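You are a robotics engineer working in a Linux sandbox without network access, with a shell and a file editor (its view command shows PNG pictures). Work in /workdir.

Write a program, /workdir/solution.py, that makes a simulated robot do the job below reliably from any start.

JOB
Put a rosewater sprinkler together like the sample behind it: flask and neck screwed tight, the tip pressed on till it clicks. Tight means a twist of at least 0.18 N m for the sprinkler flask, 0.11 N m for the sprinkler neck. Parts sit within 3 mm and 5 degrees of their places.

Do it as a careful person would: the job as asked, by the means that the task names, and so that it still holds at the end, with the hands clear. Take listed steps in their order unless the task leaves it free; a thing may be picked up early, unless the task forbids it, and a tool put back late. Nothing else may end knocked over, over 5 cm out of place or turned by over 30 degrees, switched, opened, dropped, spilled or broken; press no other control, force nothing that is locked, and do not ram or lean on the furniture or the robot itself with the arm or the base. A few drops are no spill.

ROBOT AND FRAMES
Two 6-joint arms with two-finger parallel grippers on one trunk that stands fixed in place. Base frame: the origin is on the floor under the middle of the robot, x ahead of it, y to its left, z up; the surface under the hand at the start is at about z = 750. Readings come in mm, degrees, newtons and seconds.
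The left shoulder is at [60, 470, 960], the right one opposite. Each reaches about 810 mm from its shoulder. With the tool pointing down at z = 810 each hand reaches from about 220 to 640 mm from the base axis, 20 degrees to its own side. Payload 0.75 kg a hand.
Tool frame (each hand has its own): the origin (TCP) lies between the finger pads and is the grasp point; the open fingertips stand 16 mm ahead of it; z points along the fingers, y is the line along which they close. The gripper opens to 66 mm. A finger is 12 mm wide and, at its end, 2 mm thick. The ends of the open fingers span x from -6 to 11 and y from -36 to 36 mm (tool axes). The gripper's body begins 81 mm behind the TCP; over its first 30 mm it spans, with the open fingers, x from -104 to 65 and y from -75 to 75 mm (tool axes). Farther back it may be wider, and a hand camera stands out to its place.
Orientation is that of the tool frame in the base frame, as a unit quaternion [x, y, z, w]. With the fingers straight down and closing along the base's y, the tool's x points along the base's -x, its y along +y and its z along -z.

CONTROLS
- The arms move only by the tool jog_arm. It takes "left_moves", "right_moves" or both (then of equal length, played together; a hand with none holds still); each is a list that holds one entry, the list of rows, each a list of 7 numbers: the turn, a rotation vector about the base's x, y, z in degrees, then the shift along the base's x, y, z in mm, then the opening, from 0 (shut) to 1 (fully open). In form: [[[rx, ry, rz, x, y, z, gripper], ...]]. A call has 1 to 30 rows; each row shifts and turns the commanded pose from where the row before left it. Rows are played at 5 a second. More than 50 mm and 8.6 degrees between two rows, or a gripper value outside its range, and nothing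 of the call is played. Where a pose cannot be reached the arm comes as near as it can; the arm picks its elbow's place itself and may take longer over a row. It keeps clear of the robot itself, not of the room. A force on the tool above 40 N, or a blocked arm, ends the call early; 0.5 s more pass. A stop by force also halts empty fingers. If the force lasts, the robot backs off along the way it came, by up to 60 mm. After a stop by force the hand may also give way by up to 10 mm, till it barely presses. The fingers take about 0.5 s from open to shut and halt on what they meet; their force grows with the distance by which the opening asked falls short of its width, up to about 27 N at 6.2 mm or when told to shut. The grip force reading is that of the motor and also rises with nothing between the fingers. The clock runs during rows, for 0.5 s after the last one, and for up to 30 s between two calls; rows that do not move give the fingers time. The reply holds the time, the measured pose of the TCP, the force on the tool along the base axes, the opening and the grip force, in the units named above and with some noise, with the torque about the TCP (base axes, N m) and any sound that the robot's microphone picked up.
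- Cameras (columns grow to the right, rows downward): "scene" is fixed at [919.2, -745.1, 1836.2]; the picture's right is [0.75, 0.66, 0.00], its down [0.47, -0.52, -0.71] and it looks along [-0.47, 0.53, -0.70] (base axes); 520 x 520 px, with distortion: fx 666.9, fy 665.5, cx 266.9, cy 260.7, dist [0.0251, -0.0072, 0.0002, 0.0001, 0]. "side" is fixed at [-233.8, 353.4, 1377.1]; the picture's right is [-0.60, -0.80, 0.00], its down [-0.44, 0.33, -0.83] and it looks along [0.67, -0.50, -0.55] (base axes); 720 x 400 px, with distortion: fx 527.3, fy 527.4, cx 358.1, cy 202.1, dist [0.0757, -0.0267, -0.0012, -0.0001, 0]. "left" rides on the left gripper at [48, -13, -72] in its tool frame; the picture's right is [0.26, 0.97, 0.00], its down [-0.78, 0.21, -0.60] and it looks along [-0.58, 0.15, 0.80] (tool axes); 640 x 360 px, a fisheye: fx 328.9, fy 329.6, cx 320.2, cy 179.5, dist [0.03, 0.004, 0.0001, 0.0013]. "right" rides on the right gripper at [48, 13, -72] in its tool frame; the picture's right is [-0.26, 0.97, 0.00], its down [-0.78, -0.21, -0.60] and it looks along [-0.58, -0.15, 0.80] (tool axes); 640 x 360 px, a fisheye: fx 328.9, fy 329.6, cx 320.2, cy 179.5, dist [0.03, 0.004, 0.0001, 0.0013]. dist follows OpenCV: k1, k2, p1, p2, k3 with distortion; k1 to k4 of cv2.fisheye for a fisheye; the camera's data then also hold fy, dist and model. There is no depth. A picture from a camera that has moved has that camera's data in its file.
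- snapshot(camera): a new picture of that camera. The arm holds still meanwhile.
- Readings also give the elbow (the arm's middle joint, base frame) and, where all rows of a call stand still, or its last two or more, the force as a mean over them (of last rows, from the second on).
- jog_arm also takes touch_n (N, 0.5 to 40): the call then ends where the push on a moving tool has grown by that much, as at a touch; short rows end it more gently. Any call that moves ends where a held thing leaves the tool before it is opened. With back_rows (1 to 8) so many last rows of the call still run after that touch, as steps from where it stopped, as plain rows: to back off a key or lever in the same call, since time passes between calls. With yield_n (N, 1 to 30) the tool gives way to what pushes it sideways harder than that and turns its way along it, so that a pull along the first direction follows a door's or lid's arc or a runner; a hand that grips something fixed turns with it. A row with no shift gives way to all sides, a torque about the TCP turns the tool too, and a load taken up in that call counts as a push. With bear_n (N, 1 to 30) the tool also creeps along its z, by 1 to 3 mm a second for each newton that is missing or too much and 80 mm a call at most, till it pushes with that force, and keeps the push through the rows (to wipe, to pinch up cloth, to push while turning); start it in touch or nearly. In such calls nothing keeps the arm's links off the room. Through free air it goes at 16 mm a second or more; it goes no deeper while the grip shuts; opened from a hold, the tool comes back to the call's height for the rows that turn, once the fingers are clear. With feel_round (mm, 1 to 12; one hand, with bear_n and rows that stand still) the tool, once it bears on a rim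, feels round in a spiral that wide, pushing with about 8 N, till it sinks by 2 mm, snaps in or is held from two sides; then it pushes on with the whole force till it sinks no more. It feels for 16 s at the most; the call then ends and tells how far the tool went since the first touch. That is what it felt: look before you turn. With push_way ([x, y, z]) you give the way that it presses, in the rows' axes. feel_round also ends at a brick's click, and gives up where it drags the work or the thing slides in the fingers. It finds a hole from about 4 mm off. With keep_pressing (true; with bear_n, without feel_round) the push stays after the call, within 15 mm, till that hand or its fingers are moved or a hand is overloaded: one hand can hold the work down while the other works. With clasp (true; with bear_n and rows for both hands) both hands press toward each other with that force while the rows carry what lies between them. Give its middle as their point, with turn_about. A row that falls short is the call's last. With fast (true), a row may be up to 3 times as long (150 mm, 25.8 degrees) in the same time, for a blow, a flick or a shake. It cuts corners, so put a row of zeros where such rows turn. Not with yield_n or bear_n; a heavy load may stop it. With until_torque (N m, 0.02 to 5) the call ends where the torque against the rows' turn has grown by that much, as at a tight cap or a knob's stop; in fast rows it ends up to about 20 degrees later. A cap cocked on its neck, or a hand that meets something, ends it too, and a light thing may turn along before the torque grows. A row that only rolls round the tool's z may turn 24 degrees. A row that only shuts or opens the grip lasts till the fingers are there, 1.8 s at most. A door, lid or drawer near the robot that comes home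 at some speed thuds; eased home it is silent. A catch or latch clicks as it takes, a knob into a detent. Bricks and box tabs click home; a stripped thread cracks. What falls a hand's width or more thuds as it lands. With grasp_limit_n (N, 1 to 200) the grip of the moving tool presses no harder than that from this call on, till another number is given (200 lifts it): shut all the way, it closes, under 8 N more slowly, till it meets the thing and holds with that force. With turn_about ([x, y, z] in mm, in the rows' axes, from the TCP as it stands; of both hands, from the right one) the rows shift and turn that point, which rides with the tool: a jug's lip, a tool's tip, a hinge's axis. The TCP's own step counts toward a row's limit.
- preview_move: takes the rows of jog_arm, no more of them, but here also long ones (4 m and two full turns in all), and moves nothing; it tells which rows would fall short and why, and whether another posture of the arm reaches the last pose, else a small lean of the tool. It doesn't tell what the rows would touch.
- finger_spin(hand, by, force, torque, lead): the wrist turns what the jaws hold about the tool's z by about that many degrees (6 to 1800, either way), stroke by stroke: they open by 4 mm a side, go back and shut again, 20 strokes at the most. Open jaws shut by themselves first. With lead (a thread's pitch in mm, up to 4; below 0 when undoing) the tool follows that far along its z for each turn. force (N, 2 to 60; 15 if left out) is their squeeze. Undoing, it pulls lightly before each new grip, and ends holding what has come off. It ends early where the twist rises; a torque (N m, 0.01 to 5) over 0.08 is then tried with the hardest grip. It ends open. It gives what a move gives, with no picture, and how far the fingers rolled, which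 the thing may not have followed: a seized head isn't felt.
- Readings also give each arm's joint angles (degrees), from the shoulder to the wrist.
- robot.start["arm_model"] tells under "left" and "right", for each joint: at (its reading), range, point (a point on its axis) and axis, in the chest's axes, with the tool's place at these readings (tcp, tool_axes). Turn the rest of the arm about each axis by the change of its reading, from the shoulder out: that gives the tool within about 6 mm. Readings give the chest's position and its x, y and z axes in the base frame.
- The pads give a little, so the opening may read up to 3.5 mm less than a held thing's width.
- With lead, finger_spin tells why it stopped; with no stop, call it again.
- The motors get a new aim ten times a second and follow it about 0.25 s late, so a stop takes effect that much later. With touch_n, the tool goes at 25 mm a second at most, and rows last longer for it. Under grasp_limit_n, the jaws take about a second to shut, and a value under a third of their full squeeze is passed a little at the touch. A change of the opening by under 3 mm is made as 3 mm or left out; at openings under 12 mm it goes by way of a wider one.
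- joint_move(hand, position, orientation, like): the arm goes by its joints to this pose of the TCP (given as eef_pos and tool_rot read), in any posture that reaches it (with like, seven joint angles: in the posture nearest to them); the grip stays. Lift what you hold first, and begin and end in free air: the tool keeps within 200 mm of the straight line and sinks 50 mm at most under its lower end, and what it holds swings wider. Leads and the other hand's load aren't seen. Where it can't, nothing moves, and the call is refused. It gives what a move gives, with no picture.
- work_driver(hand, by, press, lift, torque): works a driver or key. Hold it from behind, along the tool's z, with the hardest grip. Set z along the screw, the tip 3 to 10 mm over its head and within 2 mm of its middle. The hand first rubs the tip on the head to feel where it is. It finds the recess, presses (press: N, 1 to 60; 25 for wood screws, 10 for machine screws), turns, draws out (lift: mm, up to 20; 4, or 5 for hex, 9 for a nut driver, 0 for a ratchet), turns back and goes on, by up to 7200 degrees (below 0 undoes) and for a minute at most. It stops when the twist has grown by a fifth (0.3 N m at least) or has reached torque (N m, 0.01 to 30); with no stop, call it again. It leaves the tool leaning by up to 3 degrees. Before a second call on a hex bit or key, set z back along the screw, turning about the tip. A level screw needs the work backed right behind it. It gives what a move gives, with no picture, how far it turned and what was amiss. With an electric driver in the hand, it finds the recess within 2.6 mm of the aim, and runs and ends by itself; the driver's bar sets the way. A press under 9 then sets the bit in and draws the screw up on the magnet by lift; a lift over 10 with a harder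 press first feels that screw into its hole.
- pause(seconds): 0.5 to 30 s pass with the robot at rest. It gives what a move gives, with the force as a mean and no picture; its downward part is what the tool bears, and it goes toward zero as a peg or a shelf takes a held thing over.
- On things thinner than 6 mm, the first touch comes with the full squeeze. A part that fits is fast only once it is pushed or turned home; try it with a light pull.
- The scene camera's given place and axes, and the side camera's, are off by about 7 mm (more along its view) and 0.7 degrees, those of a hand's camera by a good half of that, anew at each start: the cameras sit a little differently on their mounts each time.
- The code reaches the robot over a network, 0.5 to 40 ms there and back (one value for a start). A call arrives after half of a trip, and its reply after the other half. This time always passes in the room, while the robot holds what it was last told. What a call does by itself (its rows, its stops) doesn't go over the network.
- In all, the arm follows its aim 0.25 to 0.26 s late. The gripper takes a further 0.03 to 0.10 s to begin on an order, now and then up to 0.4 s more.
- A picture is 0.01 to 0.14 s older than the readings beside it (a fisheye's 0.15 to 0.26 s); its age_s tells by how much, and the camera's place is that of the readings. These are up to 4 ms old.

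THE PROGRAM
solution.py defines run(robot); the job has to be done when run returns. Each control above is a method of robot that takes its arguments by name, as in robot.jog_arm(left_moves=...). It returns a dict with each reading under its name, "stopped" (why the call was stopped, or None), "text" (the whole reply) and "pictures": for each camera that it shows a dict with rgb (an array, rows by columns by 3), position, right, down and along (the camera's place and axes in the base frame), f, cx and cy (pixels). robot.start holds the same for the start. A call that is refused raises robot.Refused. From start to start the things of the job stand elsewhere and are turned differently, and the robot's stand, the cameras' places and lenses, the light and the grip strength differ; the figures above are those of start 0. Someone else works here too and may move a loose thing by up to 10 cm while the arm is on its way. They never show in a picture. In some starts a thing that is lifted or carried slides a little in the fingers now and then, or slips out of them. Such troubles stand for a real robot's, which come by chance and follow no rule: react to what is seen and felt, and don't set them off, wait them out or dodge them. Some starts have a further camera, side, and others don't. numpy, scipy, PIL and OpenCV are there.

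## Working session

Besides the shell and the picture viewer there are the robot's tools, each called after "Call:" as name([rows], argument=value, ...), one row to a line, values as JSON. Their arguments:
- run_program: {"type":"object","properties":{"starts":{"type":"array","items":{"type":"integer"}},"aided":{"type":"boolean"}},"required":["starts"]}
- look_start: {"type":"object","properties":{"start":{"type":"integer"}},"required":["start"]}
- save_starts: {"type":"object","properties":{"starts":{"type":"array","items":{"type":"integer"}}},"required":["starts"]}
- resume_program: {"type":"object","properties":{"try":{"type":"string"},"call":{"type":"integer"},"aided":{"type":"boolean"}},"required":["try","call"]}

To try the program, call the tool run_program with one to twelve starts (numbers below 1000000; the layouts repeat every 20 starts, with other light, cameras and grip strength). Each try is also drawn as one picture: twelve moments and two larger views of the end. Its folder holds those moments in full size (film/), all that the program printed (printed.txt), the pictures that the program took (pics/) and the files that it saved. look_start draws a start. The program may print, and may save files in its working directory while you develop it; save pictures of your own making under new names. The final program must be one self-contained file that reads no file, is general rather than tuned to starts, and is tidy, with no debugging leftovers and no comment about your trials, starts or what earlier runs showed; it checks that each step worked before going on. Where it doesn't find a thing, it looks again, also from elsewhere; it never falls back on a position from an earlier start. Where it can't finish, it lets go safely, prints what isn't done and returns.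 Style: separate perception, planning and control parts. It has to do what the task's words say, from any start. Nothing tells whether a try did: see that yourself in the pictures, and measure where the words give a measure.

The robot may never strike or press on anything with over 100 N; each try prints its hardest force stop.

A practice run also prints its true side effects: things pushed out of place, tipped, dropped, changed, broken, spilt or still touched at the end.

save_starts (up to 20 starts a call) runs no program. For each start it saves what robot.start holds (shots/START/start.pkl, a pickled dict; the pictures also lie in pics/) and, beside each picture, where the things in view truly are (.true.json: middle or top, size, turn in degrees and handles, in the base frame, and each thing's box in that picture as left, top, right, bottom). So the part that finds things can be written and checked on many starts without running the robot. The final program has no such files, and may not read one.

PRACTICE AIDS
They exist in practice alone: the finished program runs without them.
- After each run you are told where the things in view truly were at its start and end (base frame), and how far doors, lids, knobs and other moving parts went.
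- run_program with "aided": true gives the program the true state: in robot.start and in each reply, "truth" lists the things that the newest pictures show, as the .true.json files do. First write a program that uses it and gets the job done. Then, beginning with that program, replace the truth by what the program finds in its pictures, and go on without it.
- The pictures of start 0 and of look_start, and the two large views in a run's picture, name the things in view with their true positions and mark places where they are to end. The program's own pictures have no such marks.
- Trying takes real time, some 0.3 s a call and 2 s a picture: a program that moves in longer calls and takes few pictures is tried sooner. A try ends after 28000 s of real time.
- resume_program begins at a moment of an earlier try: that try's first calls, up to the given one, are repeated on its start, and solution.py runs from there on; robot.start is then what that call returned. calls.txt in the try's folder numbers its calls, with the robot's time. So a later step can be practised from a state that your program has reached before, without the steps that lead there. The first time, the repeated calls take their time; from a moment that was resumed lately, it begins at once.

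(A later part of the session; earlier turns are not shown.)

```bash
cd /workdir && cat src/e_control.py
```

```text
# ======================================================================== control: one arm

class Arm:
    """Drives one arm to true poses, making up for the sag and the dead bands of its soft joints."""
    DEAD_BAND = np.array([0.13, 0.8, 0.38, 0.12, 0.19, 0.1])
    FINEST = np.array([0.04, 0.06, 0.06, 0.08, 0.08, 0.1])
    STIFFNESS = np.array([1.5, 3.5, 3.5, 0.5, 1.2, 0.3])
    WRIST_FRICTION = 0.04

    def __init__(self, hand, robot, eyes, planner):
        self.hand, self.robot, self.eyes, self.planner = hand, robot, eyes, planner
        self.belief, self.chain = eyes.belief, eyes.belief.chains[hand]
        side = 1 if hand == "left" else -1
        self.home = pose([250, 300 * side, 1080], tool_axes(-40 * side))
        self.command, self.command_known = read_pose(eyes.reading, hand), False
        self.sag = np.array([0.0, -1.0, -0.3, 0.0, 0.0, 0.0])
        self.opening, self.grip = min(1.0, self.read("finger_gap") / OPENING), None

    def read(self, name):
        return self.eyes.reading[self.hand + "_" + name]

    @property
    def joints(self):
        return self.belief.joints[self.hand]

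    @property
    def tool(self):
        return self.belief.pose(self.hand)

    def jump(self, command):
        """Goes to a pose by the joints, after which the commanded pose is known exactly."""
        like = self.chain.to_reading(self.joints)
        try:
            reply = self.robot.joint_move(hand=self.hand, position=command[:3, 3].tolist(), like=like,
                                          orientation=Rotation.from_matrix(command[:3, :3]).as_quat().tolist())
        except self.robot.Refused:
            return
        self.eyes.note(reply)
        self.command, self.command_known = command, not reply["stopped"]

    def recover_command(self):
        """A stop leaves the commanded pose unknown; this, in free air, makes it known again."""
        if not self.command_known:
            self.jump(self.command)

    def _play(self, commands, rest=0, **options):
        """Plays commanded poses as rows, then so many rows that stand still. Returns why it was stopped, if it was."""
        commands = [*commands, *[[self.command, *commands][-1]] * rest]
        for first in range(0, len(commands), 30):
            batch = [self.command, *commands[first:first + 30]]
            rows = [[*difference(b, a).tolist(), self.opening] for a, b in zip(batch, batch[1:])]
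            reply = self.robot.jog_arm(**{self.hand + "_moves": [rows]}, **options)
            self.eyes.note(reply)
            self.command = batch[-1]
            if reply["stopped"]:
                self.command, self.command_known = self.chain.forward(self.joints + self.sag), False
                return reply["stopped"]
        return None

    def _follow(self, path, push=0.0, free=True, rest=0):
        if path is None:
            raise Setback(f"the {self.hand} hand finds no way")
        path = np.array(path)
        steps = np.diff([self.joints, *path], axis=0)
        bend = self.chain.forward_rates(path[-1])[1][5] / DEG / 1000 * -push / self.STIFFNESS
        ways = np.where(np.abs(bend) > 0.05, np.sign(bend), np.clip(steps * len(path) / self.FINEST, -1, 1))
        aims = [self.command, *(self.chain.forward(aim) for aim in path + self.sag + bend + ways * self.DEAD_BAND)]
        commands = []
        for a, b in zip(aims, aims[1:]):
            change = difference(b, a)
            count = int(max(np.linalg.norm(change[3:]) / 45, np.linalg.norm(change[:3]) / 8)) + 1
            commands += [pose(a[:3, 3] + share * change[3:], turn(share * change[:3]) @ a[:3, :3])
                         for share in np.arange(1, count + 1) / count]
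        stopped = self._play(commands, rest)
        if stopped:
            raise Setback(f"the {self.hand} arm was stopped: {stopped}")
        if free:
            gain = 0.8 if np.abs(steps[:, :5].sum(0)).max() > 4 else 0.35
            self.sag = np.clip(self.sag + gain * np.abs(ways[-1]) * (path[-1] - self.joints), -4, 4)

    def go(self, goal, step=12.0, **manner):
        """Goes straight to a pose; push (N) adds a downward force, and free tells that nothing is being touched."""
        self._follow(self.planner.line(self.hand, self.joints, goal, step), **manner)

    def travel(self, goal, load=None):
        """Goes to a pose over whatever is in the way and comes to rest there."""
        self._follow(self.planner.route(self.hand, goal, self.read("finger_gap"), load), rest=2)
        self.recover_command()

    def settle(self, goal, leeway, tolerance=0.6, tries=4):
        """Corrects until the tool is at a pose, or up to so much above or below it."""
        for _ in range(tries):
            miss = difference(goal, self.tool)
            if np.linalg.norm(miss[3:5]) < tolerance and abs(miss[5]) < leeway and np.abs(miss[:2]).max() < tolerance:
                return
            self.go(shifted(goal, -miss[5] * UP) if 0 < miss[5] < leeway else goal, step=2.0)

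    def press(self, force, start=None):
        """Bears down with about this force where the tool stands, or straight under a start; zero takes the force off."""
        goal = self.tool if start is None else shifted(start, (self.tool - start)[2, 3] * UP)
        self.go(goal, push=force, free=False, rest=1)

    def roll(self, angle, step=20.0, rest=0, **options):
        """Turns the tool about its own z. Returns why it was stopped, if it was."""
        count = int(abs(angle) / step) + 1
        return self._play([self.command @ pose(rotation=turn(UP * angle * k / count)) for k in range(1, count + 1)],
                          rest, **options)

    def twist(self, readings):
        """The mean twist that the tool exerts about its z, less the wrist's own friction."""
        torques = [self.read("torque")]
        while len(torques) < readings:
            self._play([], rest=1)
            torques.append(self.read("torque"))
        return -np.mean(torques, axis=0) @ self.tool[:3, 2] - self.WRIST_FRICTION

    def set_gap(self, gap):
        self.opening = float(min(1.0, gap / OPENING))
        self._play([], rest=4)

    def shut(self, grip):
        self.grip = grip
        self.set_gap(0)

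    def holds_something(self):
        return self.opening == 0 and self.read("finger_gap") > 5

    def holds_properly(self):
        return self.holds_something() and -4.5 < self.read("finger_gap") - self.grip.width < 1.5


# ======================================================================== control: the job

class Assembler:
    """Carries out the steps of the job and checks each of them."""
    ON_TABLE = (0.02, 0.02, 0.01, 2.0, 2.0, 0.1)
    ON_STUD = (0.7, 0.7, 0.01, 0.4, 0.4, 1.5)
    IN_HAND = (1.5, 1.5, 0.01, 0.8, 0.8, 0.7)
    NUDGED = (0, 0, 0, 1.5, 1.5, 0)
    RELIEF = {"neck": 6.0, "flask": 5.2, "bead": 0.0, "foot": 4.0}
    TOUCH = 1.5
    STROKE_START, STROKE_END = 160.0, -150.0
    FREE_TURN = 1050.0
    MOST_SETBACKS, MOST_REPEATS = 16, 5

    def __init__(self, robot):
        self.eyes = Eyes(robot)
        self.belief = self.eyes.belief
        self.planner = Planner(self.belief)
        self.arms = {hand: Arm(hand, robot, self.eyes, self.planner) for hand in HANDS}
        self.to_do = list(PARTS)[1:]
        self.turned = dict.fromkeys(PARTS, 0.0)

    def load(self, hand):
        part = self.belief.held(hand)
        return Gripper.around(SHAPES[part], self.belief.relative(part, hand)) if part else None

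    def park(self, hand):
        arm = self.arms[hand]
        if np.linalg.norm((arm.tool - arm.home)[:3, 3]) > 40:
            arm.travel(arm.home, self.load(hand))

    def use(self, hand):
        """The arm of a hand, with the other one out of its way."""
        self.park(OTHER[hand])
        return self.arms[hand]

    def height(self, part):
        return self.belief.relative(part, PARTS[part].base)[2, 3]

    def destination(self, part):
        return outward(self.belief.pose(PARTS[part].base), PARTS[part].loose * UP)

    def lean(self, part):
        return angle_between(self.belief.pose(part)[:3, 2], UP)

    def top(self, point, radius):
        """The height of the highest thing that stands so near to a point."""
        points = np.vstack([[*point[:2], TABLE_Z], *self.planner.room().points.values()])
        return points[np.linalg.norm((points - point)[:, :2], axis=1) < radius, 2].max()

    # ---------------------------------------------------------------- looking

    def see(self, cameras, *needed):
        """Looks through these cameras and makes sure that the needed things are still where they were."""
        eyes = self.eyes
        eyes.moved.clear()
        pictures = [eyes.look(camera) for camera in cameras]
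        for name in needed:
            if any(name in self.belief.stack(mover) for mover in eyes.moved):
                raise Setback(f"the {name} has been moved")
            if eyes.gone(name, pictures) and not self.belief.carrier(name):
                raise Setback(f"the {name} is not where it was")

    def survey(self):
        """Finds the things from above, then learns the errors of both arms and cameras from nearer views."""
        eyes, belief, pictures = self.eyes, self.belief, []
        for views in (slice(2), slice(2, None)):
            for hand in HANDS:
                arm = self.use(hand)
                for view in self.planner.overviews(hand)[views]:
                    if views.stop or eyes.missing - {"sample"}:
                        arm.travel(view, self.load(hand))
                        pictures.append(eyes.look(hand))
        if eyes.missing - {"sample"}:
            raise Setback("not found: " + ", ".join(eyes.missing))
        self.planner.mark_area()
        for hand, board in zip(HANDS[::-1], BOARDS[::-1]):
            pictures += self.look_closer(hand, (2 * belief.position(board) + belief.position("foot")) / 3)
        for part in self.to_do:
            if not belief.carrier(part) and eyes.unconfirmed(part, pictures):
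                belief.bodies.pop(part, None)
        if not eyes.moved:
            eyes.refit(pictures)
        if self.planner.table_edge == np.inf:
            self.planner.table_edge = eyes.table_edge(self.planner.area[:, 0].min())
        for part in self.to_do:
            if part not in belief.bodies:
                self.find(part, pictures)
        eyes.first_survey = eyes.first_survey or (belief.copy(), pictures)

    def look_closer(self, hand, point, nearer=0):
        arm, pictures = self.use(hand), []
        for view in self.planner.close_views(hand, point, nearer):
            arm.travel(view, self.load(hand))
            pictures.append(self.eyes.look(hand))
        return pictures

    def find(self, part, pictures):
        """Looks for a lost part in the pictures of a survey, then from near by at the places where it seems to be."""
        belief = self.belief
        for rough in self.eyes.glimpse(part, pictures):
            belief.put(part, None, rough, self.eyes.ASTRAY)
            middle = outward(rough, SHAPES[part].height / 2 * UP)
            near = self.look_closer(self.planner.nearer_hand(middle), middle, nearer=75)
            belief.bodies.pop(part)
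            if near and self.eyes.pin_down(part, rough, near):
                self.trace(self.arms["left"], part, "FOUND", belief.bodies[part].parent, belief.pose(part)[:3, 2:].T)
                return
        raise Setback(f"the {part} is not found")

    # ---------------------------------------------------------------- taking

    def check_hold(self, arm, part):
        if not arm.holds_properly():
            raise Setback(f"the {arm.hand} hand has no proper grip on the {part}")

    def hover(self, arm, part, grip, axes):
        """Goes with open fingers to just over a part, stopping to look before it sinks among its neighbours."""
        def over(height):
            return self.planner.above(arm.hand, backed_off(self.planner.grasp(grip, part, axes), 30), height)
        arm.set_gap(approach_gap(grip))
        grasp = self.planner.grasp(grip, part, axes)[:3, 3]
        lowest = max(self.top(grasp, 35) + 35, grasp[2] + 45)
        highest = max(lowest, self.top(grasp, 130) + 35)
        arm.travel(over(highest))
        self.see([arm.hand], part)
        for height in np.linspace(highest, lowest, round((highest - lowest) / 30) + 1)[1:]:
            arm.go(over(height), rest=2)
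            self.see([arm.hand], part)

    def close_in(self, arm, part, grip, axes):
        """Comes down around a part, looking on the way, and shuts the fingers on it."""
        for rise in (22, 7):
            arm.go(backed_off(self.planner.grasp(grip, part, axes), rise), rest=2)
            self.see([arm.hand], part)
        arm.settle(self.planner.grasp(grip, part, axes), 1.2)
        arm.shut(grip)
        self.check_hold(arm, part)

    def grasp(self, part, bottom):
        """Shuts a free hand on a part in a way that lets it bring the part to a point. Returns the arm."""
        choice = self.planner.grip(part, bottom, [hand for hand in HANDS if not self.belief.held(hand)])
        if choice is None:
            if part in self.belief.strays():
                del self.belief.bodies[part]
            raise Setback(f"no grip for the {part} is in reach")
        _, hand, axes = choice
        arm = self.use(hand)
        self.hover(arm, part, PARTS[part].carry, axes)
        self.close_in(arm, part, PARTS[part].carry, axes)
        return arm

    def take(self, part):
        belief = self.belief
        arm = self.grasp(part, self.destination(part))
        sigma = self.IN_HAND if belief.bodies[part].parent else np.multiply(self.IN_HAND, 2.5)
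        belief.hand_over(part, arm.hand, sigma)
        self.turned[part] = 0.0
        self.see([arm.hand])
        start = arm.tool
        arm.go(shifted(start, 20 * UP), step=3, free=False)
        arm.go(shifted(start, 34 * UP), step=5, rest=2)
        self.check_hold(arm, part)
        belief.loosen(part, sigma)
        self.see([arm.hand], part)

    # ---------------------------------------------------------------- putting

    def putting_axes(self, arm, part, hold, bottom):
        putting = self.planner.putting(arm.hand, part, hold, bottom, self.planner.room())
        if putting is None:
            raise Setback(f"the {part} cannot be put down as it is held")
        return putting[1]

    def rise(self, arm):
        """Goes straight up until the fingers and their load are over what stands beneath them."""
        start, load = arm.tool, self.load(arm.hand)
        boxes = Gripper.fingers(arm.read("finger_gap")) if load is None else np.concatenate([Gripper.fingers(0), load])
        climb = self.top(start[:3, 3], 45) + 10 - Gripper.lowest(boxes, start)
        if climb > 0:
            arm.go(shifted(start, min(climb, 12 if load is None else 30) * UP), step=6, free=False)
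            arm.go(self.planner.above(arm.hand, arm.tool, start[2, 3] + max(climb, 15)), rest=2)

    def let_go(self, arm):
        arm.press(0)
        arm.set_gap(arm.read("finger_gap") + 26)
        self.rise(arm)

    def set_down(self, arm, part):
        """Stands a held part on a free spot of the table; where there is none in reach, it stays in the hand."""
        belief, goal = self.belief, self.planner.spare_place(arm.hand, part)
        if goal is None:
            return
        spot = outward(goal, belief.relative(part, arm.hand)[:3, 3])
        arm.travel(self.planner.above(arm.hand, goal, goal[2, 3] + 45), self.load(arm.hand))
        belief.loosen(part, self.IN_HAND)
        self.see([arm.hand])
        goal = holding_pose(belief.relative(part, arm.hand), spot, goal[:3, :3])
        arm.go(shifted(goal, 10 * UP), step=6)
        arm.go(goal, step=2, push=self.TOUCH, free=False, rest=1)
        self.trace(arm, part, "SET DOWN")
        belief.put(part, None, pose([*belief.position(part)[:2], TABLE_Z]), self.eyes.ON_GROUND)
        self.let_go(arm)

    def move_foot(self, way):
        """Slides the work, which is too heavy to be lifted at arm's length, over the table; the hand bears most of its weight."""
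        belief = self.belief
        handle = next(name for name in self.RELIEF if name in belief.stack("foot"))
        bend, bottom = np.array(way) + belief.position(handle) - belief.position("foot")
        arm = self.grasp(handle, bottom)
        hold = belief.relative(handle, arm.hand)
        goal = holding_pose(hold, bottom, self.putting_axes(arm, handle, hold, bottom))
        belief.hand_over("foot", arm.hand, self.IN_HAND)
        try:
            for stage in (holding_pose(hold, bend, arm.tool[:3, :3]), goal):
                arm.go(stage, step=5, push=-self.RELIEF[handle], free=False, rest=1)
                self.trace(arm, "foot")
                self.check_hold(arm, handle)
            arm.go(shifted(goal, -UP), step=2, free=False, rest=1)
        finally:
            belief.put("foot", None, pose([*belief.position("foot")[:2], TABLE_Z]), self.ON_TABLE)
        self.let_go(arm)
        self.see([arm.hand], "foot")

    def site_foot(self, crowded=False):
        """Brings the foot to where the hands can work on it. Once it bears parts, it is moved only if it has to be."""
        belief, planner = self.belief, self.planner
        if crowded or len(belief.stack("foot")) == 1 or not planner.driver(belief.position("foot")):
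            way = planner.slide()
            if way and np.linalg.norm(way[-1] - belief.position("foot")) > 10:
                self.move_foot(way)
        if not planner.driver(belief.position("foot")):
            raise Setback("the foot is out of reach")

    def watch(self, arm, point):
        """Brings the other hand to where it sees a point from the side. Returns the cameras that see the point."""
        other = self.arms[OTHER[arm.hand]]
        lookout = self.planner.lookout(other.hand, point)
        if lookout is None:
            return [arm.hand]
        other.travel(lookout)
        return [arm.hand, other.hand]

    def put_on(self, arm, part):
        """Lowers a held part over the stud of its base until it rests. Returns the cameras that see it there."""
        belief, base, rest = self.belief, PARTS[part].base, PARTS[part].loose
        entry = SHAPES[base].height
        allowance, steepest = PARTS[part].play
        axes = self.putting_axes(arm, part, belief.relative(part, arm.hand), belief.position(base) + rest * UP)

        def over(height):
            return holding_pose(belief.relative(part, arm.hand), outward(belief.pose(base), height * UP), axes)

        def look(loosen=True):
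            self.check_hold(arm, part)
            if loosen:
                belief.loosen(part, self.IN_HAND)
                belief.loosen("foot", self.NUDGED)
            self.see(cameras, part, "foot")
            self.trace(arm, part)

        self.park(OTHER[arm.hand])
        arm.travel(self.planner.above(arm.hand, over(entry), over(entry + 30)[2, 3]), self.load(arm.hand))
        cameras = self.watch(arm, outward(belief.pose(base), entry * UP))
        look()
        for _ in range(9):
            arm.go(over(entry + 14), step=5, rest=2)
            look(loosen=False)
            arm.go(over(entry + 7), step=2, rest=2)
            look(loosen=False)
            arm.settle(over(entry + 3.5), 2.2)
            arm.go(over(entry - 4), step=1.5, free=False, rest=1)
            self.trace(arm, part)
            for push in (0, 1.5, 3):
                if self.height(part) > rest + allowance / 3 and (push < 2 or self.height(part) < entry - 3):
                    deepest = rest - 1 if self.height(part) < entry - 3 else self.height(part) - 3
                    arm.go(over(deepest), step=2, push=push, free=False, rest=1)
                    self.trace(arm, part)
            look()
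            if self.height(part) < rest + allowance and self.lean(part) < steepest:
                self.seat(part, rest)
                return cameras
            arm.go(shifted(arm.tool, (entry + 16 - self.height(part)) * UP), step=3, free=False, rest=2)
            look()
        raise Setback(f"the {part} does not go onto the {base}")

    def seat(self, part, height):
        self.belief.put(part, PARTS[part].base, pose(height * UP), self.ON_STUD)
        self.belief.loosen("foot", self.NUDGED)

    # ---------------------------------------------------------------- screwing

    def screw(self, part, holder):
        """Turns a part that rests on its thread until it is tight, taking hold anew for each stroke of the wrist."""
        belief, grip = self.belief, PARTS[part].thread.grip
        ready = holder and holder.hand == self.planner.driver(belief.position("foot")) and angle_between(holder.tool[:3, 2], -UP) < 2.5
        if ready:
            self.spin(holder, part)
        if holder:
            self.let_go(holder)
            self.see([holder.hand], part)
        self.site_foot()
        arm = self.use(self.planner.driver(belief.position("foot")))
        heading = self.planner.heading(arm.hand, belief.position("foot"))
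        if not ready:
            self.hover(arm, part, grip, tool_axes(heading))
        arm.set_gap(approach_gap(grip))
        for _ in range(8):
            arm.go(shifted(grasp_pose(grip, belief.pose(part), tool_axes(heading + arm.joints[5])), 26 * UP))
            arm.recover_command()
            arm.roll(arm.joints[5] - self.STROKE_START)
            self.close_in(arm, part, grip, tool_axes(heading + self.STROKE_START))
            if self.spin(arm, part) and self.tighten(arm, part):
                self.let_go(arm)
                self.seat(part, PARTS[part].home)
                return arm
            arm.press(0)
            arm.set_gap(approach_gap(grip))
            arm.go(shifted(arm.tool, 10 * UP), step=6, free=False)
        raise Setback(f"the {part} does not get tight")

    def spin(self, arm, part):
        """Turns a gripped part quickly along the free length of its thread. Returns whether the wrist can go on to tighten."""
        start, loose, home = arm.joints[5], PARTS[part].loose, PARTS[part].home
        angle, stopped = min(start - self.STROKE_END, self.FREE_TURN - self.turned[part]), None
        if angle > 10:
            arm.press(4)
            stopped = arm.roll(angle, until_torque=0.1)
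            self.turned[part] = self.FREE_TURN if stopped else self.turned[part] + angle
            self.trace(arm, part, self.turned[part])
        self.seat(part, loose + (home - loose) * self.turned[part] / self.FREE_TURN)
        return not stopped and arm.joints[5] > self.STROKE_END + 80

    def tighten(self, arm, part):
        """Turns a gripped part in small steps until the twist is well over what is needed or grows no more."""
        _, needed, push = PARTS[part].thread
        twist, strains = 0.0, []
        arm.press(push)
        while arm.joints[5] > self.STROKE_END and len(strains) < 14:
            if arm.roll(8.0 if twist < 0.4 * needed else 3.0, rest=2):
                return False
            self.check_hold(arm, part)
            twist = arm.twist(1)
            if twist > 0.5 * needed or len(strains) > 1:
                twist = arm.twist(5)
                strains += [twist] * bool(twist > 0.5 * needed)
            self.trace(arm, part, 'twist %.3f' % twist)
            if twist > 1.3 * needed + 0.03:
                return True
        return len(strains) > 2 and np.mean(sorted(strains)[-3:]) > needed + 0.03

    # ---------------------------------------------------------------- pressing

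    def press_home(self, part, holder):
        """Pushes a gripped part down, harder and harder, until it clicks."""
        arm = holder or self.grasp(part, self.belief.position(part))
        start, clicked = arm.tool, False
        for force in (6, 9, 11, 13, 15, 17):
            arm.press(force, start)
            self.trace(arm, part, force)
            clicked = any(sound in self.eyes.reading["text"] for sound in ("snap", "click"))
            if clicked or not arm.holds_properly():
                break
        self.seat(part, PARTS[part].home if clicked else PARTS[part].loose)
        self.let_go(arm)
        if not clicked:
            raise Setback(f"the {part} does not click")

    def press_square(self, part):
        """Presses on a part's top with shut fingers, as it may have clicked in askew. Returns the arm."""
        belief, planner, place = self.belief, self.planner, self.belief.position(part)
        arm = self.use(planner.nearer_hand(place))
        axes = tool_axes(planner.heading(arm.hand, place))

        def over(height):
            return pose(outward(belief.pose(part), (SHAPES[part].height + height) * UP) - axes @ Gripper.FINGERTIP, axes)

        axes = planner.above(arm.hand, over(0), over(30)[2, 3])[:3, :3]
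        arm.travel(over(24))
        self.see([arm.hand], part)
        arm.go(over(10), step=4, rest=2)
        self.see([arm.hand], part)
        arm.set_gap(0)
        arm.settle(over(3), 1.5)
        arm.go(over(0), step=1.5, free=False, rest=1)
        start = arm.tool
        for force in (5, 8, 10, 0):
            arm.press(force, start)
            self.trace(arm, part, force)
        arm.go(shifted(arm.tool, 12 * UP), step=4, free=False)
        self.let_go(arm)
        return arm

    # ---------------------------------------------------------------- the whole

    def fit(self, part):
        """Brings a part from wherever it is to its place and fastens it."""
        belief, holder, cameras = self.belief, None, []
        if part not in belief.stack("foot"):
            self.site_foot(crowded=part in belief.strays() and not self.planner.grip(part, self.destination(part)))
            if not belief.carrier(part):
                self.take(part)
            holder = self.arms[belief.carrier(part)]
            cameras = self.put_on(holder, part)
        if PARTS[part].thread:
            cameras = self.watch(self.screw(part, holder), belief.position(part))
        elif PARTS[part].home < PARTS[part].loose:
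            if holder or self.height(part) > PARTS[part].home + 2.5:
                self.press_home(part, holder)
            cameras = self.watch(self.press_square(part), belief.position(part))
        elif holder:
            self.let_go(holder)
        self.see(cameras, part)
        self.trace(self.arms["left"], part, "FITTED")
        if abs(self.height(part) - PARTS[part].home) > 2.5 or self.lean(part) > 4.5:
            raise Setback(f"the {part} does not sit in its place")

    def withdraw(self):
        """Gets both hands empty and clear of the work."""
        belief = self.belief
        for arm in self.arms.values():
            if not arm.holds_something():
                belief.bodies.pop(belief.held(arm.hand), None)
            if belief.held(arm.hand):
                self.rise(arm)
            else:
                self.let_go(arm)
        for hand in sorted(HANDS, key=lambda hand: (bool(belief.held(hand)), -self.arms[hand].tool[2, 3])):
            if belief.held(hand):
                self.set_down(self.arms[hand], belief.held(hand))
            self.park(hand)

    def assemble(self):
        """Fits the parts in their order. Whatever goes wrong, it clears the hands and looks at everything anew."""
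        setbacks = Counter()
        for arm in self.arms.values():
            arm.jump(arm.home)
        while self.to_do and sum(setbacks.values()) < self.MOST_SETBACKS and self.MOST_REPEATS not in setbacks.values():
            try:
                if setbacks:
                    self.withdraw()
                self.survey()
                while self.to_do:
                    self.fit(self.to_do[0])
                    self.to_do.pop(0)
            except Exception as setback:
                print(f"Setback: {setback}.")
                self.blame(setback)
                setbacks[str(setback)] += 1

    def finish(self):
        """Ends with the hands empty and clear of the work. Returns whether they are."""
        for _ in range(3):
            try:
                self.withdraw()
            except Exception as setback:
                print(f"Setback while withdrawing: {setback}.")
                continue
            if not any(arm.holds_something() for arm in self.arms.values()):
                return True
        return False

    def blame(self, *args):
        pass

    def trace(self, *args):
        pass
```

```bash
cd /workdir && cat src/a_geometry.py
```

```text
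"""Puts a rosewater sprinkler together: foot, bead, flask, collar, neck, tip.

Lengths are in mm, angles in degrees, poses are 4 x 4 matrices in the base frame.
"""
from collections import Counter, namedtuple
from copy import copy
from itertools import islice, product

import cv2
import numpy as np
from scipy.spatial.transform import Rotation

HANDS = ("left", "right")
OTHER = {"left": "right", "right": "left"}
TABLE_Z = 750.0
TRUNK_FRONT, TRUNK_TOP = 180.0, 842.0
OPENING = 66.0
UP = np.array([0.0, 0.0, 1.0])
DEG = np.pi / 180


# ======================================================================== geometry

def turn(vector):
    """Rotation matrix of a rotation vector in degrees."""
    return cv2.Rodrigues(np.asarray(vector, float) * DEG)[0]


def turn_vector(rotation):
    return Rotation.from_matrix(rotation).as_rotvec() / DEG


def pose(position=(0, 0, 0), rotation=np.eye(3)):
    result = np.eye(4)
    result[:3, :3], result[:3, 3] = rotation, position
    return result


def inverse(frame):
    return pose(-frame[:3, 3] @ frame[:3, :3], frame[:3, :3].T)


def outward(frame, points):
    """Points given in a frame, in the axes that the frame itself is given in."""
    return np.asarray(points, float) @ frame[:3, :3].T + frame[:3, 3]


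def inward(frame, points):
    return (np.asarray(points, float) - frame[:3, 3]) @ frame[:3, :3]


def shifted(frame, shift):
    return pose(frame[:3, 3] + shift, frame[:3, :3])


def difference(goal, frame):
    """The turn and the shift that take a frame to a goal."""
    return np.r_[turn_vector(goal[:3, :3] @ frame[:3, :3].T), goal[:3, 3] - frame[:3, 3]]


def unit(vectors):
    return vectors / (np.linalg.norm(vectors, axis=-1, keepdims=True) + 1e-12)


def angle_between(a, b):
    return np.arctan2(np.linalg.norm(np.cross(a, b)), np.dot(a, b)) / DEG


def rotation_onto(a, b):
    """The shortest rotation that takes direction a to direction b."""
    return turn(unit(np.cross(a, b)) * angle_between(a, b))


def bearing(vector):
    return np.arctan2(vector[1], vector[0]) / DEG


def ramp(values, low, high):
    return np.clip((values - low) / (high - low), 0, 1)


def behind_trunk(eye, points):
    """Which points of the work area the robot's trunk, a wide platform, hides from an eye."""
    share = (TRUNK_FRONT - eye[0]) / np.maximum(points[..., 0] - eye[0], 1e-6)
    return (share > 0) & (eye[2] + share * (points[..., 2] - eye[2]) < TRUNK_TOP + 3)


class Lens:
    """A pinhole camera with distortion, or a fisheye."""

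    def __init__(self, data):
        self.focal = np.array([data["f"], data.get("fy", data["f"])], float)
        self.centre = np.array([data["cx"], data["cy"]], float)
        self.k = np.array(data.get("dist", [0] * 5), float)
        self.fisheye = data.get("model") == "fisheye"
        self.size = np.array(data["rgb"].shape[1::-1])

    def project(self, points):
        k = self.k
        if self.fisheye:
            radius = np.hypot(points[..., 0], points[..., 1]) + 1e-12
            angle = np.arctan2(radius, points[..., 2])
            a2 = angle * angle
            scale = angle * (1 + a2 * (k[0] + a2 * (k[1] + a2 * (k[2] + a2 * k[3])))) / radius
            return points[..., :2] * scale[..., None] * self.focal + self.centre
        depth = np.maximum(points[..., 2], 1e-6)
        x, y = points[..., 0] / depth, points[..., 1] / depth
        r2 = np.minimum(x * x + y * y, 2.0)
        scale = 1 + r2 * (k[0] + r2 * (k[1] + r2 * k[4]))
        plane = np.stack([x * scale + 2 * k[2] * x * y + k[3] * (r2 + 2 * x * x),
                          y * scale + k[2] * (r2 + 2 * y * y) + 2 * k[3] * x * y], -1)
        return plane * self.focal + self.centre

    def covers(self, pixels, margin=5):
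        return ((pixels > margin) & (pixels < self.size - 1 - margin)).all(-1)


class Chain:
    """Kinematics of one arm. Twists are columns: the turn, then the shift of the origin.

    Joint angles are counted alike for both arms: the first about the vertical, the two rolls against the tool's z.
    """
    MOVING = [0, 1, 3, 4, 5, 6]

    def __init__(self, start, hand):
        model = start["arm_model"][hand]
        chest = pose(start["chest position"], np.array(start["chest axes"], float).T)
        tool_axes = Rotation.from_matrix(np.array(model["tool_axes"], float).T).as_matrix()
        self.tool = chest @ pose(model["tcp"], tool_axes)
        axes = unit(np.array(model["axis"], float)[self.MOVING] @ chest[:3, :3].T)
        self.points = outward(chest, np.array(model["point"])[self.MOVING])
        self.signs = np.sign([axes[0] @ UP, 1, 1, axes[3] @ (self.points[2] - self.points[4]), 1, -axes[5] @ self.tool[:3, 2]])
        self.axes = axes * self.signs[:, None]
        self.limits = np.sort(np.array(model["range"], float)[self.MOVING] * self.signs[:, None])
        self.zero = self.from_reading(model["at"])
        self.shoulder = self.points[1]

    def from_reading(self, angles):
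        return np.array(angles, float)[self.MOVING] * self.signs

    def to_reading(self, joints):
        return np.insert(joints * self.signs, 2, 0.0).tolist()

    def links(self, joints):
        """How far each link has moved from the model's posture."""
        frames, frame = [], np.eye(4)
        for point, axis, angle in zip(self.points, self.axes, joints - self.zero):
            rotation = turn(axis * angle)
            frame = frame @ pose(point - rotation @ point, rotation)
            frames.append(frame)
        return np.array(frames)

    def forward(self, joints):
        return self.links(joints)[-1] @ self.tool

    def forward_twists(self, joints):
        frames = self.links(joints)
        axes = np.einsum("nij,nj->ni", frames[:, :3, :3], self.axes) * DEG
        points = np.einsum("nij,nj->ni", frames[:, :3, :3], self.points) + frames[:, :3, 3]
        return frames[-1] @ self.tool, np.vstack([axes.T, np.cross(points, axes).T])

    def forward_rates(self, joints):
        """The tool's pose, and its turn and the shift of its point for a degree of each joint."""
        tool, twists = self.forward_twists(joints)
        return tool, np.vstack([twists[:3] / DEG, twists[3:] + np.cross(twists[:3].T, tool[:3, 3]).T])

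    def solve(self, goal, seed):
        """Joint angles near the seed that give the pose, or None."""
        joints = np.array(seed, float)
        for _ in range(40):
            tool, rates = self.forward_rates(joints)
            error = difference(goal, tool)
            if np.abs(error).max() < 1e-3:
                return joints
            step = np.linalg.solve(rates.T @ rates + 1e-4 * np.eye(6), rates.T @ error)
            joints += step * min(1.0, 20 / np.abs(step).max())
        return None

    def refine(self, joints, read):
        """The joint angles that agree best with the rounded readings of both the joints and the tool's pose."""
        tool, rates = self.forward_rates(joints)
        weights = np.array([0.5, 0.5, 0.5, 0.4, 0.4, 0.4])
        return joints + np.linalg.solve(np.eye(6) + rates.T * weights @ rates, rates.T * weights @ difference(read, tool))


# ======================================================================== shapes

FELT, WOOD, BRASS, COPPER, ENAMEL, RUBBER = range(6)
LIMB, CREASE = 0, 1


def circle(radius, step, start=0.0):
    """Outward directions and tangents about a step apart on a level circle, from a start in radians."""
    count = max(8, int(2 * np.pi * radius / step))
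    angles = start + (np.arange(count) + 0.5) / count * 2 * np.pi
    cos, sin, zero = np.cos(angles), np.sin(angles), np.zeros(count)
    return np.c_[cos, sin, zero], np.c_[-sin, cos, zero]


class Edges:
    """Sampled edges: points, tangents, directions out of the material, kind, material, weight."""

    def __init__(self):
        self.pieces = []

    def add(self, points, tangents, normals, kind, material, weight=1.0):
        count = len(points)
        self.pieces.append((points, np.broadcast_to(tangents, (count, 3)), np.broadcast_to(normals, (count, 3)),
                            np.broadcast_to(kind, count), np.full(count, material), np.full(count, weight)))

    def arrays(self):
        return [np.concatenate(column) for column in zip(*self.pieces)]


class Lathe:
    """A solid of revolution; its profile (radius, height) runs from the bottom to the top."""

    def __init__(self, material, profile, bore=None):
        self.material, self.bore = material, bore
        self.profile = np.array(profile, float)
        self.radius, self.height = self.profile.max(0)
        heights = np.linspace(0, self.height, int(self.height / 9) + 2)
        self.skin = np.vstack([circle(r, 12)[0] * r + z * UP for z in heights for r in [self.radius_at(z)]])
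        self.rings = np.array([circle(16.0, 2 * np.pi)[0] * r + z * UP for r, z in self.profile])
        self.heart = circle(1.0, 1.0)[0] * self.radius / 2 + self.profile[self.profile[:, 0].argmax(), 1] * UP

    def radius_at(self, height):
        return float(np.interp(height, self.profile[:, 1], self.profile[:, 0]))

    def edges(self, eye, step):
        corners = np.vstack([[0, 0], self.profile, [0, self.height]])
        spans = np.diff(corners, axis=0)
        lengths = np.linalg.norm(spans, axis=1)
        faces = np.c_[spans[:, 1], -spans[:, 0]] / lengths[:, None]
        toward = np.arctan2(eye[1], eye[0])
        swing = faces[:, 0] * (np.hypot(eye[0], eye[1]) + 1e-6)
        level = faces[:, 1] * (eye[2] - corners[:-1, 1]) - faces[:, 0] * corners[:-1, 0]
        edges = Edges()
        for i in np.flatnonzero(np.abs(level) < np.abs(swing)):
            count = max(1, round(lengths[i] / step))
            along = corners[i] + ((np.arange(count) + 0.5) / count)[:, None] * spans[i]
            for side in (1, -1):
                angle = toward + side * np.arccos(-level[i] / swing[i])
                plane = np.array([[np.cos(angle), np.sin(angle), 0], UP])
                edges.add(along @ plane, spans[i] @ plane / lengths[i], faces[i] @ plane, LIMB, self.material)
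        for i in range(1, len(corners) - 1):
            bend = np.arctan2(spans[i - 1, 0] * spans[i, 1] - spans[i - 1, 1] * spans[i, 0], spans[i - 1] @ spans[i])
            if bend <= 0:
                continue
            radial, tangent = circle(corners[i, 0], step, toward)
            facing = radial[:, 0] * np.cos(toward) + radial[:, 1] * np.sin(toward)
            below, above = (swing[j] * facing + level[j] > 0 for j in (i - 1, i))
            crease = below & above
            keep = (below != above) | (crease & (bend > 1.0))
            normal = np.where(crease[:, None], [1.0, 0.0], faces[i - 1] + faces[i])
            edges.add((corners[i, 0] * radial + corners[i, 1] * UP)[keep], tangent[keep],
                      (normal[:, :1] * radial + normal[:, 1:] * UP)[keep], crease[keep].astype(int), self.material)
        if self.bore and eye[2] > self.height:
            radial, tangent = circle(self.bore, step, toward)
            edges.add(self.bore * radial + self.height * UP, tangent, -radial, CREASE, self.material)
        return edges.arrays()

    def hides(self, eye, points, grow):
        """Which of the points lie behind this solid, grown by so much, as seen from the eye."""
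        rays = eye - points
        reach = np.linalg.norm(rays, axis=1, keepdims=True)
        rays = rays / reach
        rising = np.diff(self.profile[:, 1]) > 0.05
        (r0, z0), (r1, z1) = self.profile[:-1][rising].T, self.profile[1:][rising].T
        dz = np.where(np.abs(rays[:, 2:]) < 1e-6, 1e-6, rays[:, 2:])
        enter, leave = (z0 + 0.02 - points[:, 2:]) / dz, (z1 - 0.02 - points[:, 2:]) / dz
        near, far = np.maximum(np.minimum(enter, leave), 0.6), np.minimum(np.maximum(enter, leave), reach)
        slope = (r1 - r0) / (z1 - z0)
        radius, growth = r0 + grow + slope * (points[:, 2:] - z0), slope * dz
        a = (rays[:, :2] ** 2).sum(1, keepdims=True) - growth ** 2
        b = (points[:, :2] * rays[:, :2]).sum(1, keepdims=True) - radius * growth
        c = (points[:, :2] ** 2).sum(1, keepdims=True) - radius ** 2
        deepest = np.clip(-b / np.maximum(a, 1e-9), near, far)
        inside = np.min([a * t * t + 2 * b * t + c for t in (near, far, deepest)], axis=0) < 0
        return ((near < far) & inside).any(1)


class Board:
    """A wooden tray lined with felt; pegs maps each part to its place along the tray and its height."""
    material, height, rim, felt_z = FELT, 10.5, 5.64, 11.4

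    def __init__(self, length, pegs):
        self.half, self.pegs = np.array([length / 2, 44.9]), pegs
        self.radius = np.linalg.norm(self.half)
        self.corners = np.array([[1, -1], [1, 1], [-1, 1], [-1, -1.0]]) * self.half
        self.skin = np.array([[along, 0, 29.0] for along, _ in pegs.values()])
        self.heart = np.array([turn(UP * angle) @ [28, 0, self.felt_z] for angle in range(0, 360, 45)])

    def edges(self, eye, step):
        corners = np.array([[1, -1], [1, 1], [-1, 1], [-1, -1], [1, -1.0]])
        edges = Edges()
        for a, b in zip(corners[:-1], corners[1:]):
            normal = (a + b) / 2
            facing = eye[:2] @ normal > self.half @ np.abs(normal)
            lines = [(self.half - self.rim, self.felt_z, LIMB, FELT, 1.0),
                     (self.half, self.height, CREASE if facing else LIMB, WOOD, 1.0)]
            if facing:
                lines.append((self.half, 0.0, LIMB, WOOD, 0.3))
            for half, height, kind, material, weight in lines:
                count = max(3, int(np.linalg.norm((b - a) * half) / step / 2))
                along = (np.arange(count) + 0.5) / count * 0.94 + 0.03
                edges.add(np.c_[(a + along[:, None] * (b - a)) * half, np.full(count, height)],
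                          np.r_[(b - a) / 2, 0], np.r_[normal, 0], kind, material, weight)
        return edges.arrays()

    def hides(self, eye, points, grow):
        rays = eye - points
        rays = np.where(np.abs(rays) < 1e-9, 1e-9, rays)
        low = (np.r_[0.3 - self.half, 0] - points) / rays
        high = (np.r_[self.half - 0.3, self.height - 0.3] - points) / rays
        return np.maximum(np.minimum(low, high).max(1), 0) < np.minimum(np.maximum(low, high).min(1), 1)


class Fingers:
    """The edges of both fingers that their hand's camera sees against the room."""
    CORNERS = np.array([[-1.14, 0.02, 15.38], [8.65, 0.56, 16.86], [-22.86, 6.09, -45.0], [15.82, 17.56, -20.0]])
    LINES = ((0, 1, 0.15, 0.85), (0, 2, 0.04, 1.0), (1, 3, 0.04, 1.0))
    SMALLEST_GAP = 33.0

    def __init__(self, gap):
        self.gap = gap

    def edges(self, eye, step):
        edges = Edges()
        for side in (1, -1):
            corners = (self.CORNERS + [0, self.gap / 2, 0]) * [1, side, 1]
            for a, b, first, last in self.LINES:
                span = corners[b] - corners[a]
                along = np.linspace(first, last, max(2, int(np.linalg.norm(span) / step / 1.5)))
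                normal = unit(np.cross(span, corners[a] - eye))
                normal *= np.sign(normal @ (corners[a] - corners.mean(0)))
                edges.add(corners[a] + along[:, None] * span, unit(span), normal, LIMB, RUBBER)
        return edges.arrays()

    def hides(self, eye, points):
        rays, hidden = unit(points - eye), np.zeros(len(points), bool)
        for side in (1, -1):
            corners = (self.CORNERS + [0, self.gap / 2, 0]) * [1, side, 1]
            behind = np.maximum(points[:, 1] * side, eye[1] * side) > self.gap / 2
            for a, b, _, _ in self.LINES:
                normal = unit(np.cross(corners[b] - corners[a], corners[a] - eye))
                behind &= rays @ normal * np.sign(normal @ (corners[a] - corners.mean(0))) < 0.012
            hidden |= behind
        return hidden


SHAPES = {
    "foot": Lathe(BRASS, [(35.5, 0), (36.6, 1.8), (36.6, 5), (35.4, 7.9), (25.6, 12.7), (15.9, 18.1), (11, 24.1),
                          (9.5, 28.6), (8.9, 34.8), (12.1, 41.6), (12.1, 42.2), (3.8, 42.2), (3.8, 65.1), (3.1, 67)]),
    "bead": Lathe(COPPER, [(9.6, 0), (15, 5.6), (15.1, 6.9), (14.4, 9.6), (9.5, 14.1)], bore=4.7),
    "flask": Lathe(BRASS, [(10.8, 0), (10.8, 4.5), (17.7, 9.2), (25.1, 17.5), (27.1, 22), (29.1, 35.1), (27.7, 44.4),
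                           (24.9, 52.5), (16.2, 62.8), (11.7, 67.3), (12.9, 72.5), (4.6, 72.5), (4.6, 90), (4.1, 92)]),
    "collar": Lathe(ENAMEL, [(11.1, 0), (19.1, 3.3), (20.3, 5.7), (20.1, 7.9), (11.4, 11)], bore=5.7),
    "neck": Lathe(BRASS, [(11.2, 0), (12.1, 5.9), (10.8, 14.1), (7.8, 21.6), (7.4, 40.1), (5.9, 82.5), (8, 87),
                          (8, 90), (4, 90), (4, 97.6), (3.1, 99.1)]),
    "tip": Lathe(BRASS, [(8.1, 0), (8.1, 4.2), (13, 11.2), (14.1, 16.7), (12.9, 22.6), (7.9, 26.8), (3.3, 28)]),
    "small board": Board(170.0, {"collar": (-45, 20), "flask": (45, 12)}),
    "long board": Board(180.0, {"neck": (-60, 12), "bead": (0, 20), "tip": (60, 12)}),
}
BOARDS = ("small board", "long board")
TIP_HOLES = np.vstack([circle(radius, 0.6)[0] * radius + height * UP
                       for radius, height in ((10.8, 24.4), (7.1, 27.0), (2.15, 28.0), (0.0, 28.0))])

# A grip is a height over a part's bottom, the part's width there, and where between the fingers (tool axes) that height is to lie.
# A part has room to slide where it lies deep in the fingers; the tip lies less deep, as pressing drives it inward.
Grip = namedtuple("Grip", "height width seat", defaults=((0.0, 0.0, 9.5),))
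# For a screwed part: the grip to turn it, the twist to reach (N m), and the push (N) that keeps the foot from turning along.
Thread = namedtuple("Thread", "grip twist push")
# How much too high, and how far askew, a part may rest when it has been put on.
Play = namedtuple("Play", "height lean")
SLIDING, SCREWED, PRESSED = Play(5.0, 20.0), Play(1.5, 4.0), Play(1.5, 6.5)
# What a part goes onto, the height of its bottom over that of its base when merely put on and when home, the grip to carry it.
Part = namedtuple("Part", "base loose home carry play thread", defaults=(None, None))
PARTS = {
    "foot": Part(None, 0.0, 0.0, Grip(39.0, 24.2)),
    "bead": Part("foot", 42.2, 42.2, Grip(6.5, 30.2, (2.0, 0.0, 9.2)), SLIDING),
    "flask": Part("foot", 59.9, 56.3, Grip(35.0, 58.2, (0.0, 0.0, 3.5)), SCREWED, Thread(Grip(35.0, 58.2), 0.18, 7.0)),
    "collar": Part("flask", 72.5, 72.5, Grip(6.5, 40.6, (2.0, 0.0, 8.3)), SLIDING),
    "neck": Part("flask", 87.6, 83.5, Grip(33.0, 15.5), SCREWED, Thread(Grip(11.0, 24.2), 0.11, 2.0)),
    "tip": Part("neck", 96.5, 90.0, Grip(16.7, 28.2, (2.0, 0.0, 10.0)), PRESSED),
}


def whole_sprinkler():
    """The shape of all parts put together."""
    bottoms, profile = {None: 0.0}, []
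    for name, part in PARTS.items():
        bottoms[name] = bottoms[part.base] + part.home
        own = SHAPES[name].profile + [0, bottoms[name]]
        profile = [point for point in profile if point[1] <= own[0, 1] + 0.01 and point[0] > 5] + list(own)
    return Lathe(BRASS, profile)


SHAPES["sample"] = whole_sprinkler()


class Setback(Exception):
    """A step did not work out; it may be tried again after a new look at things."""
```

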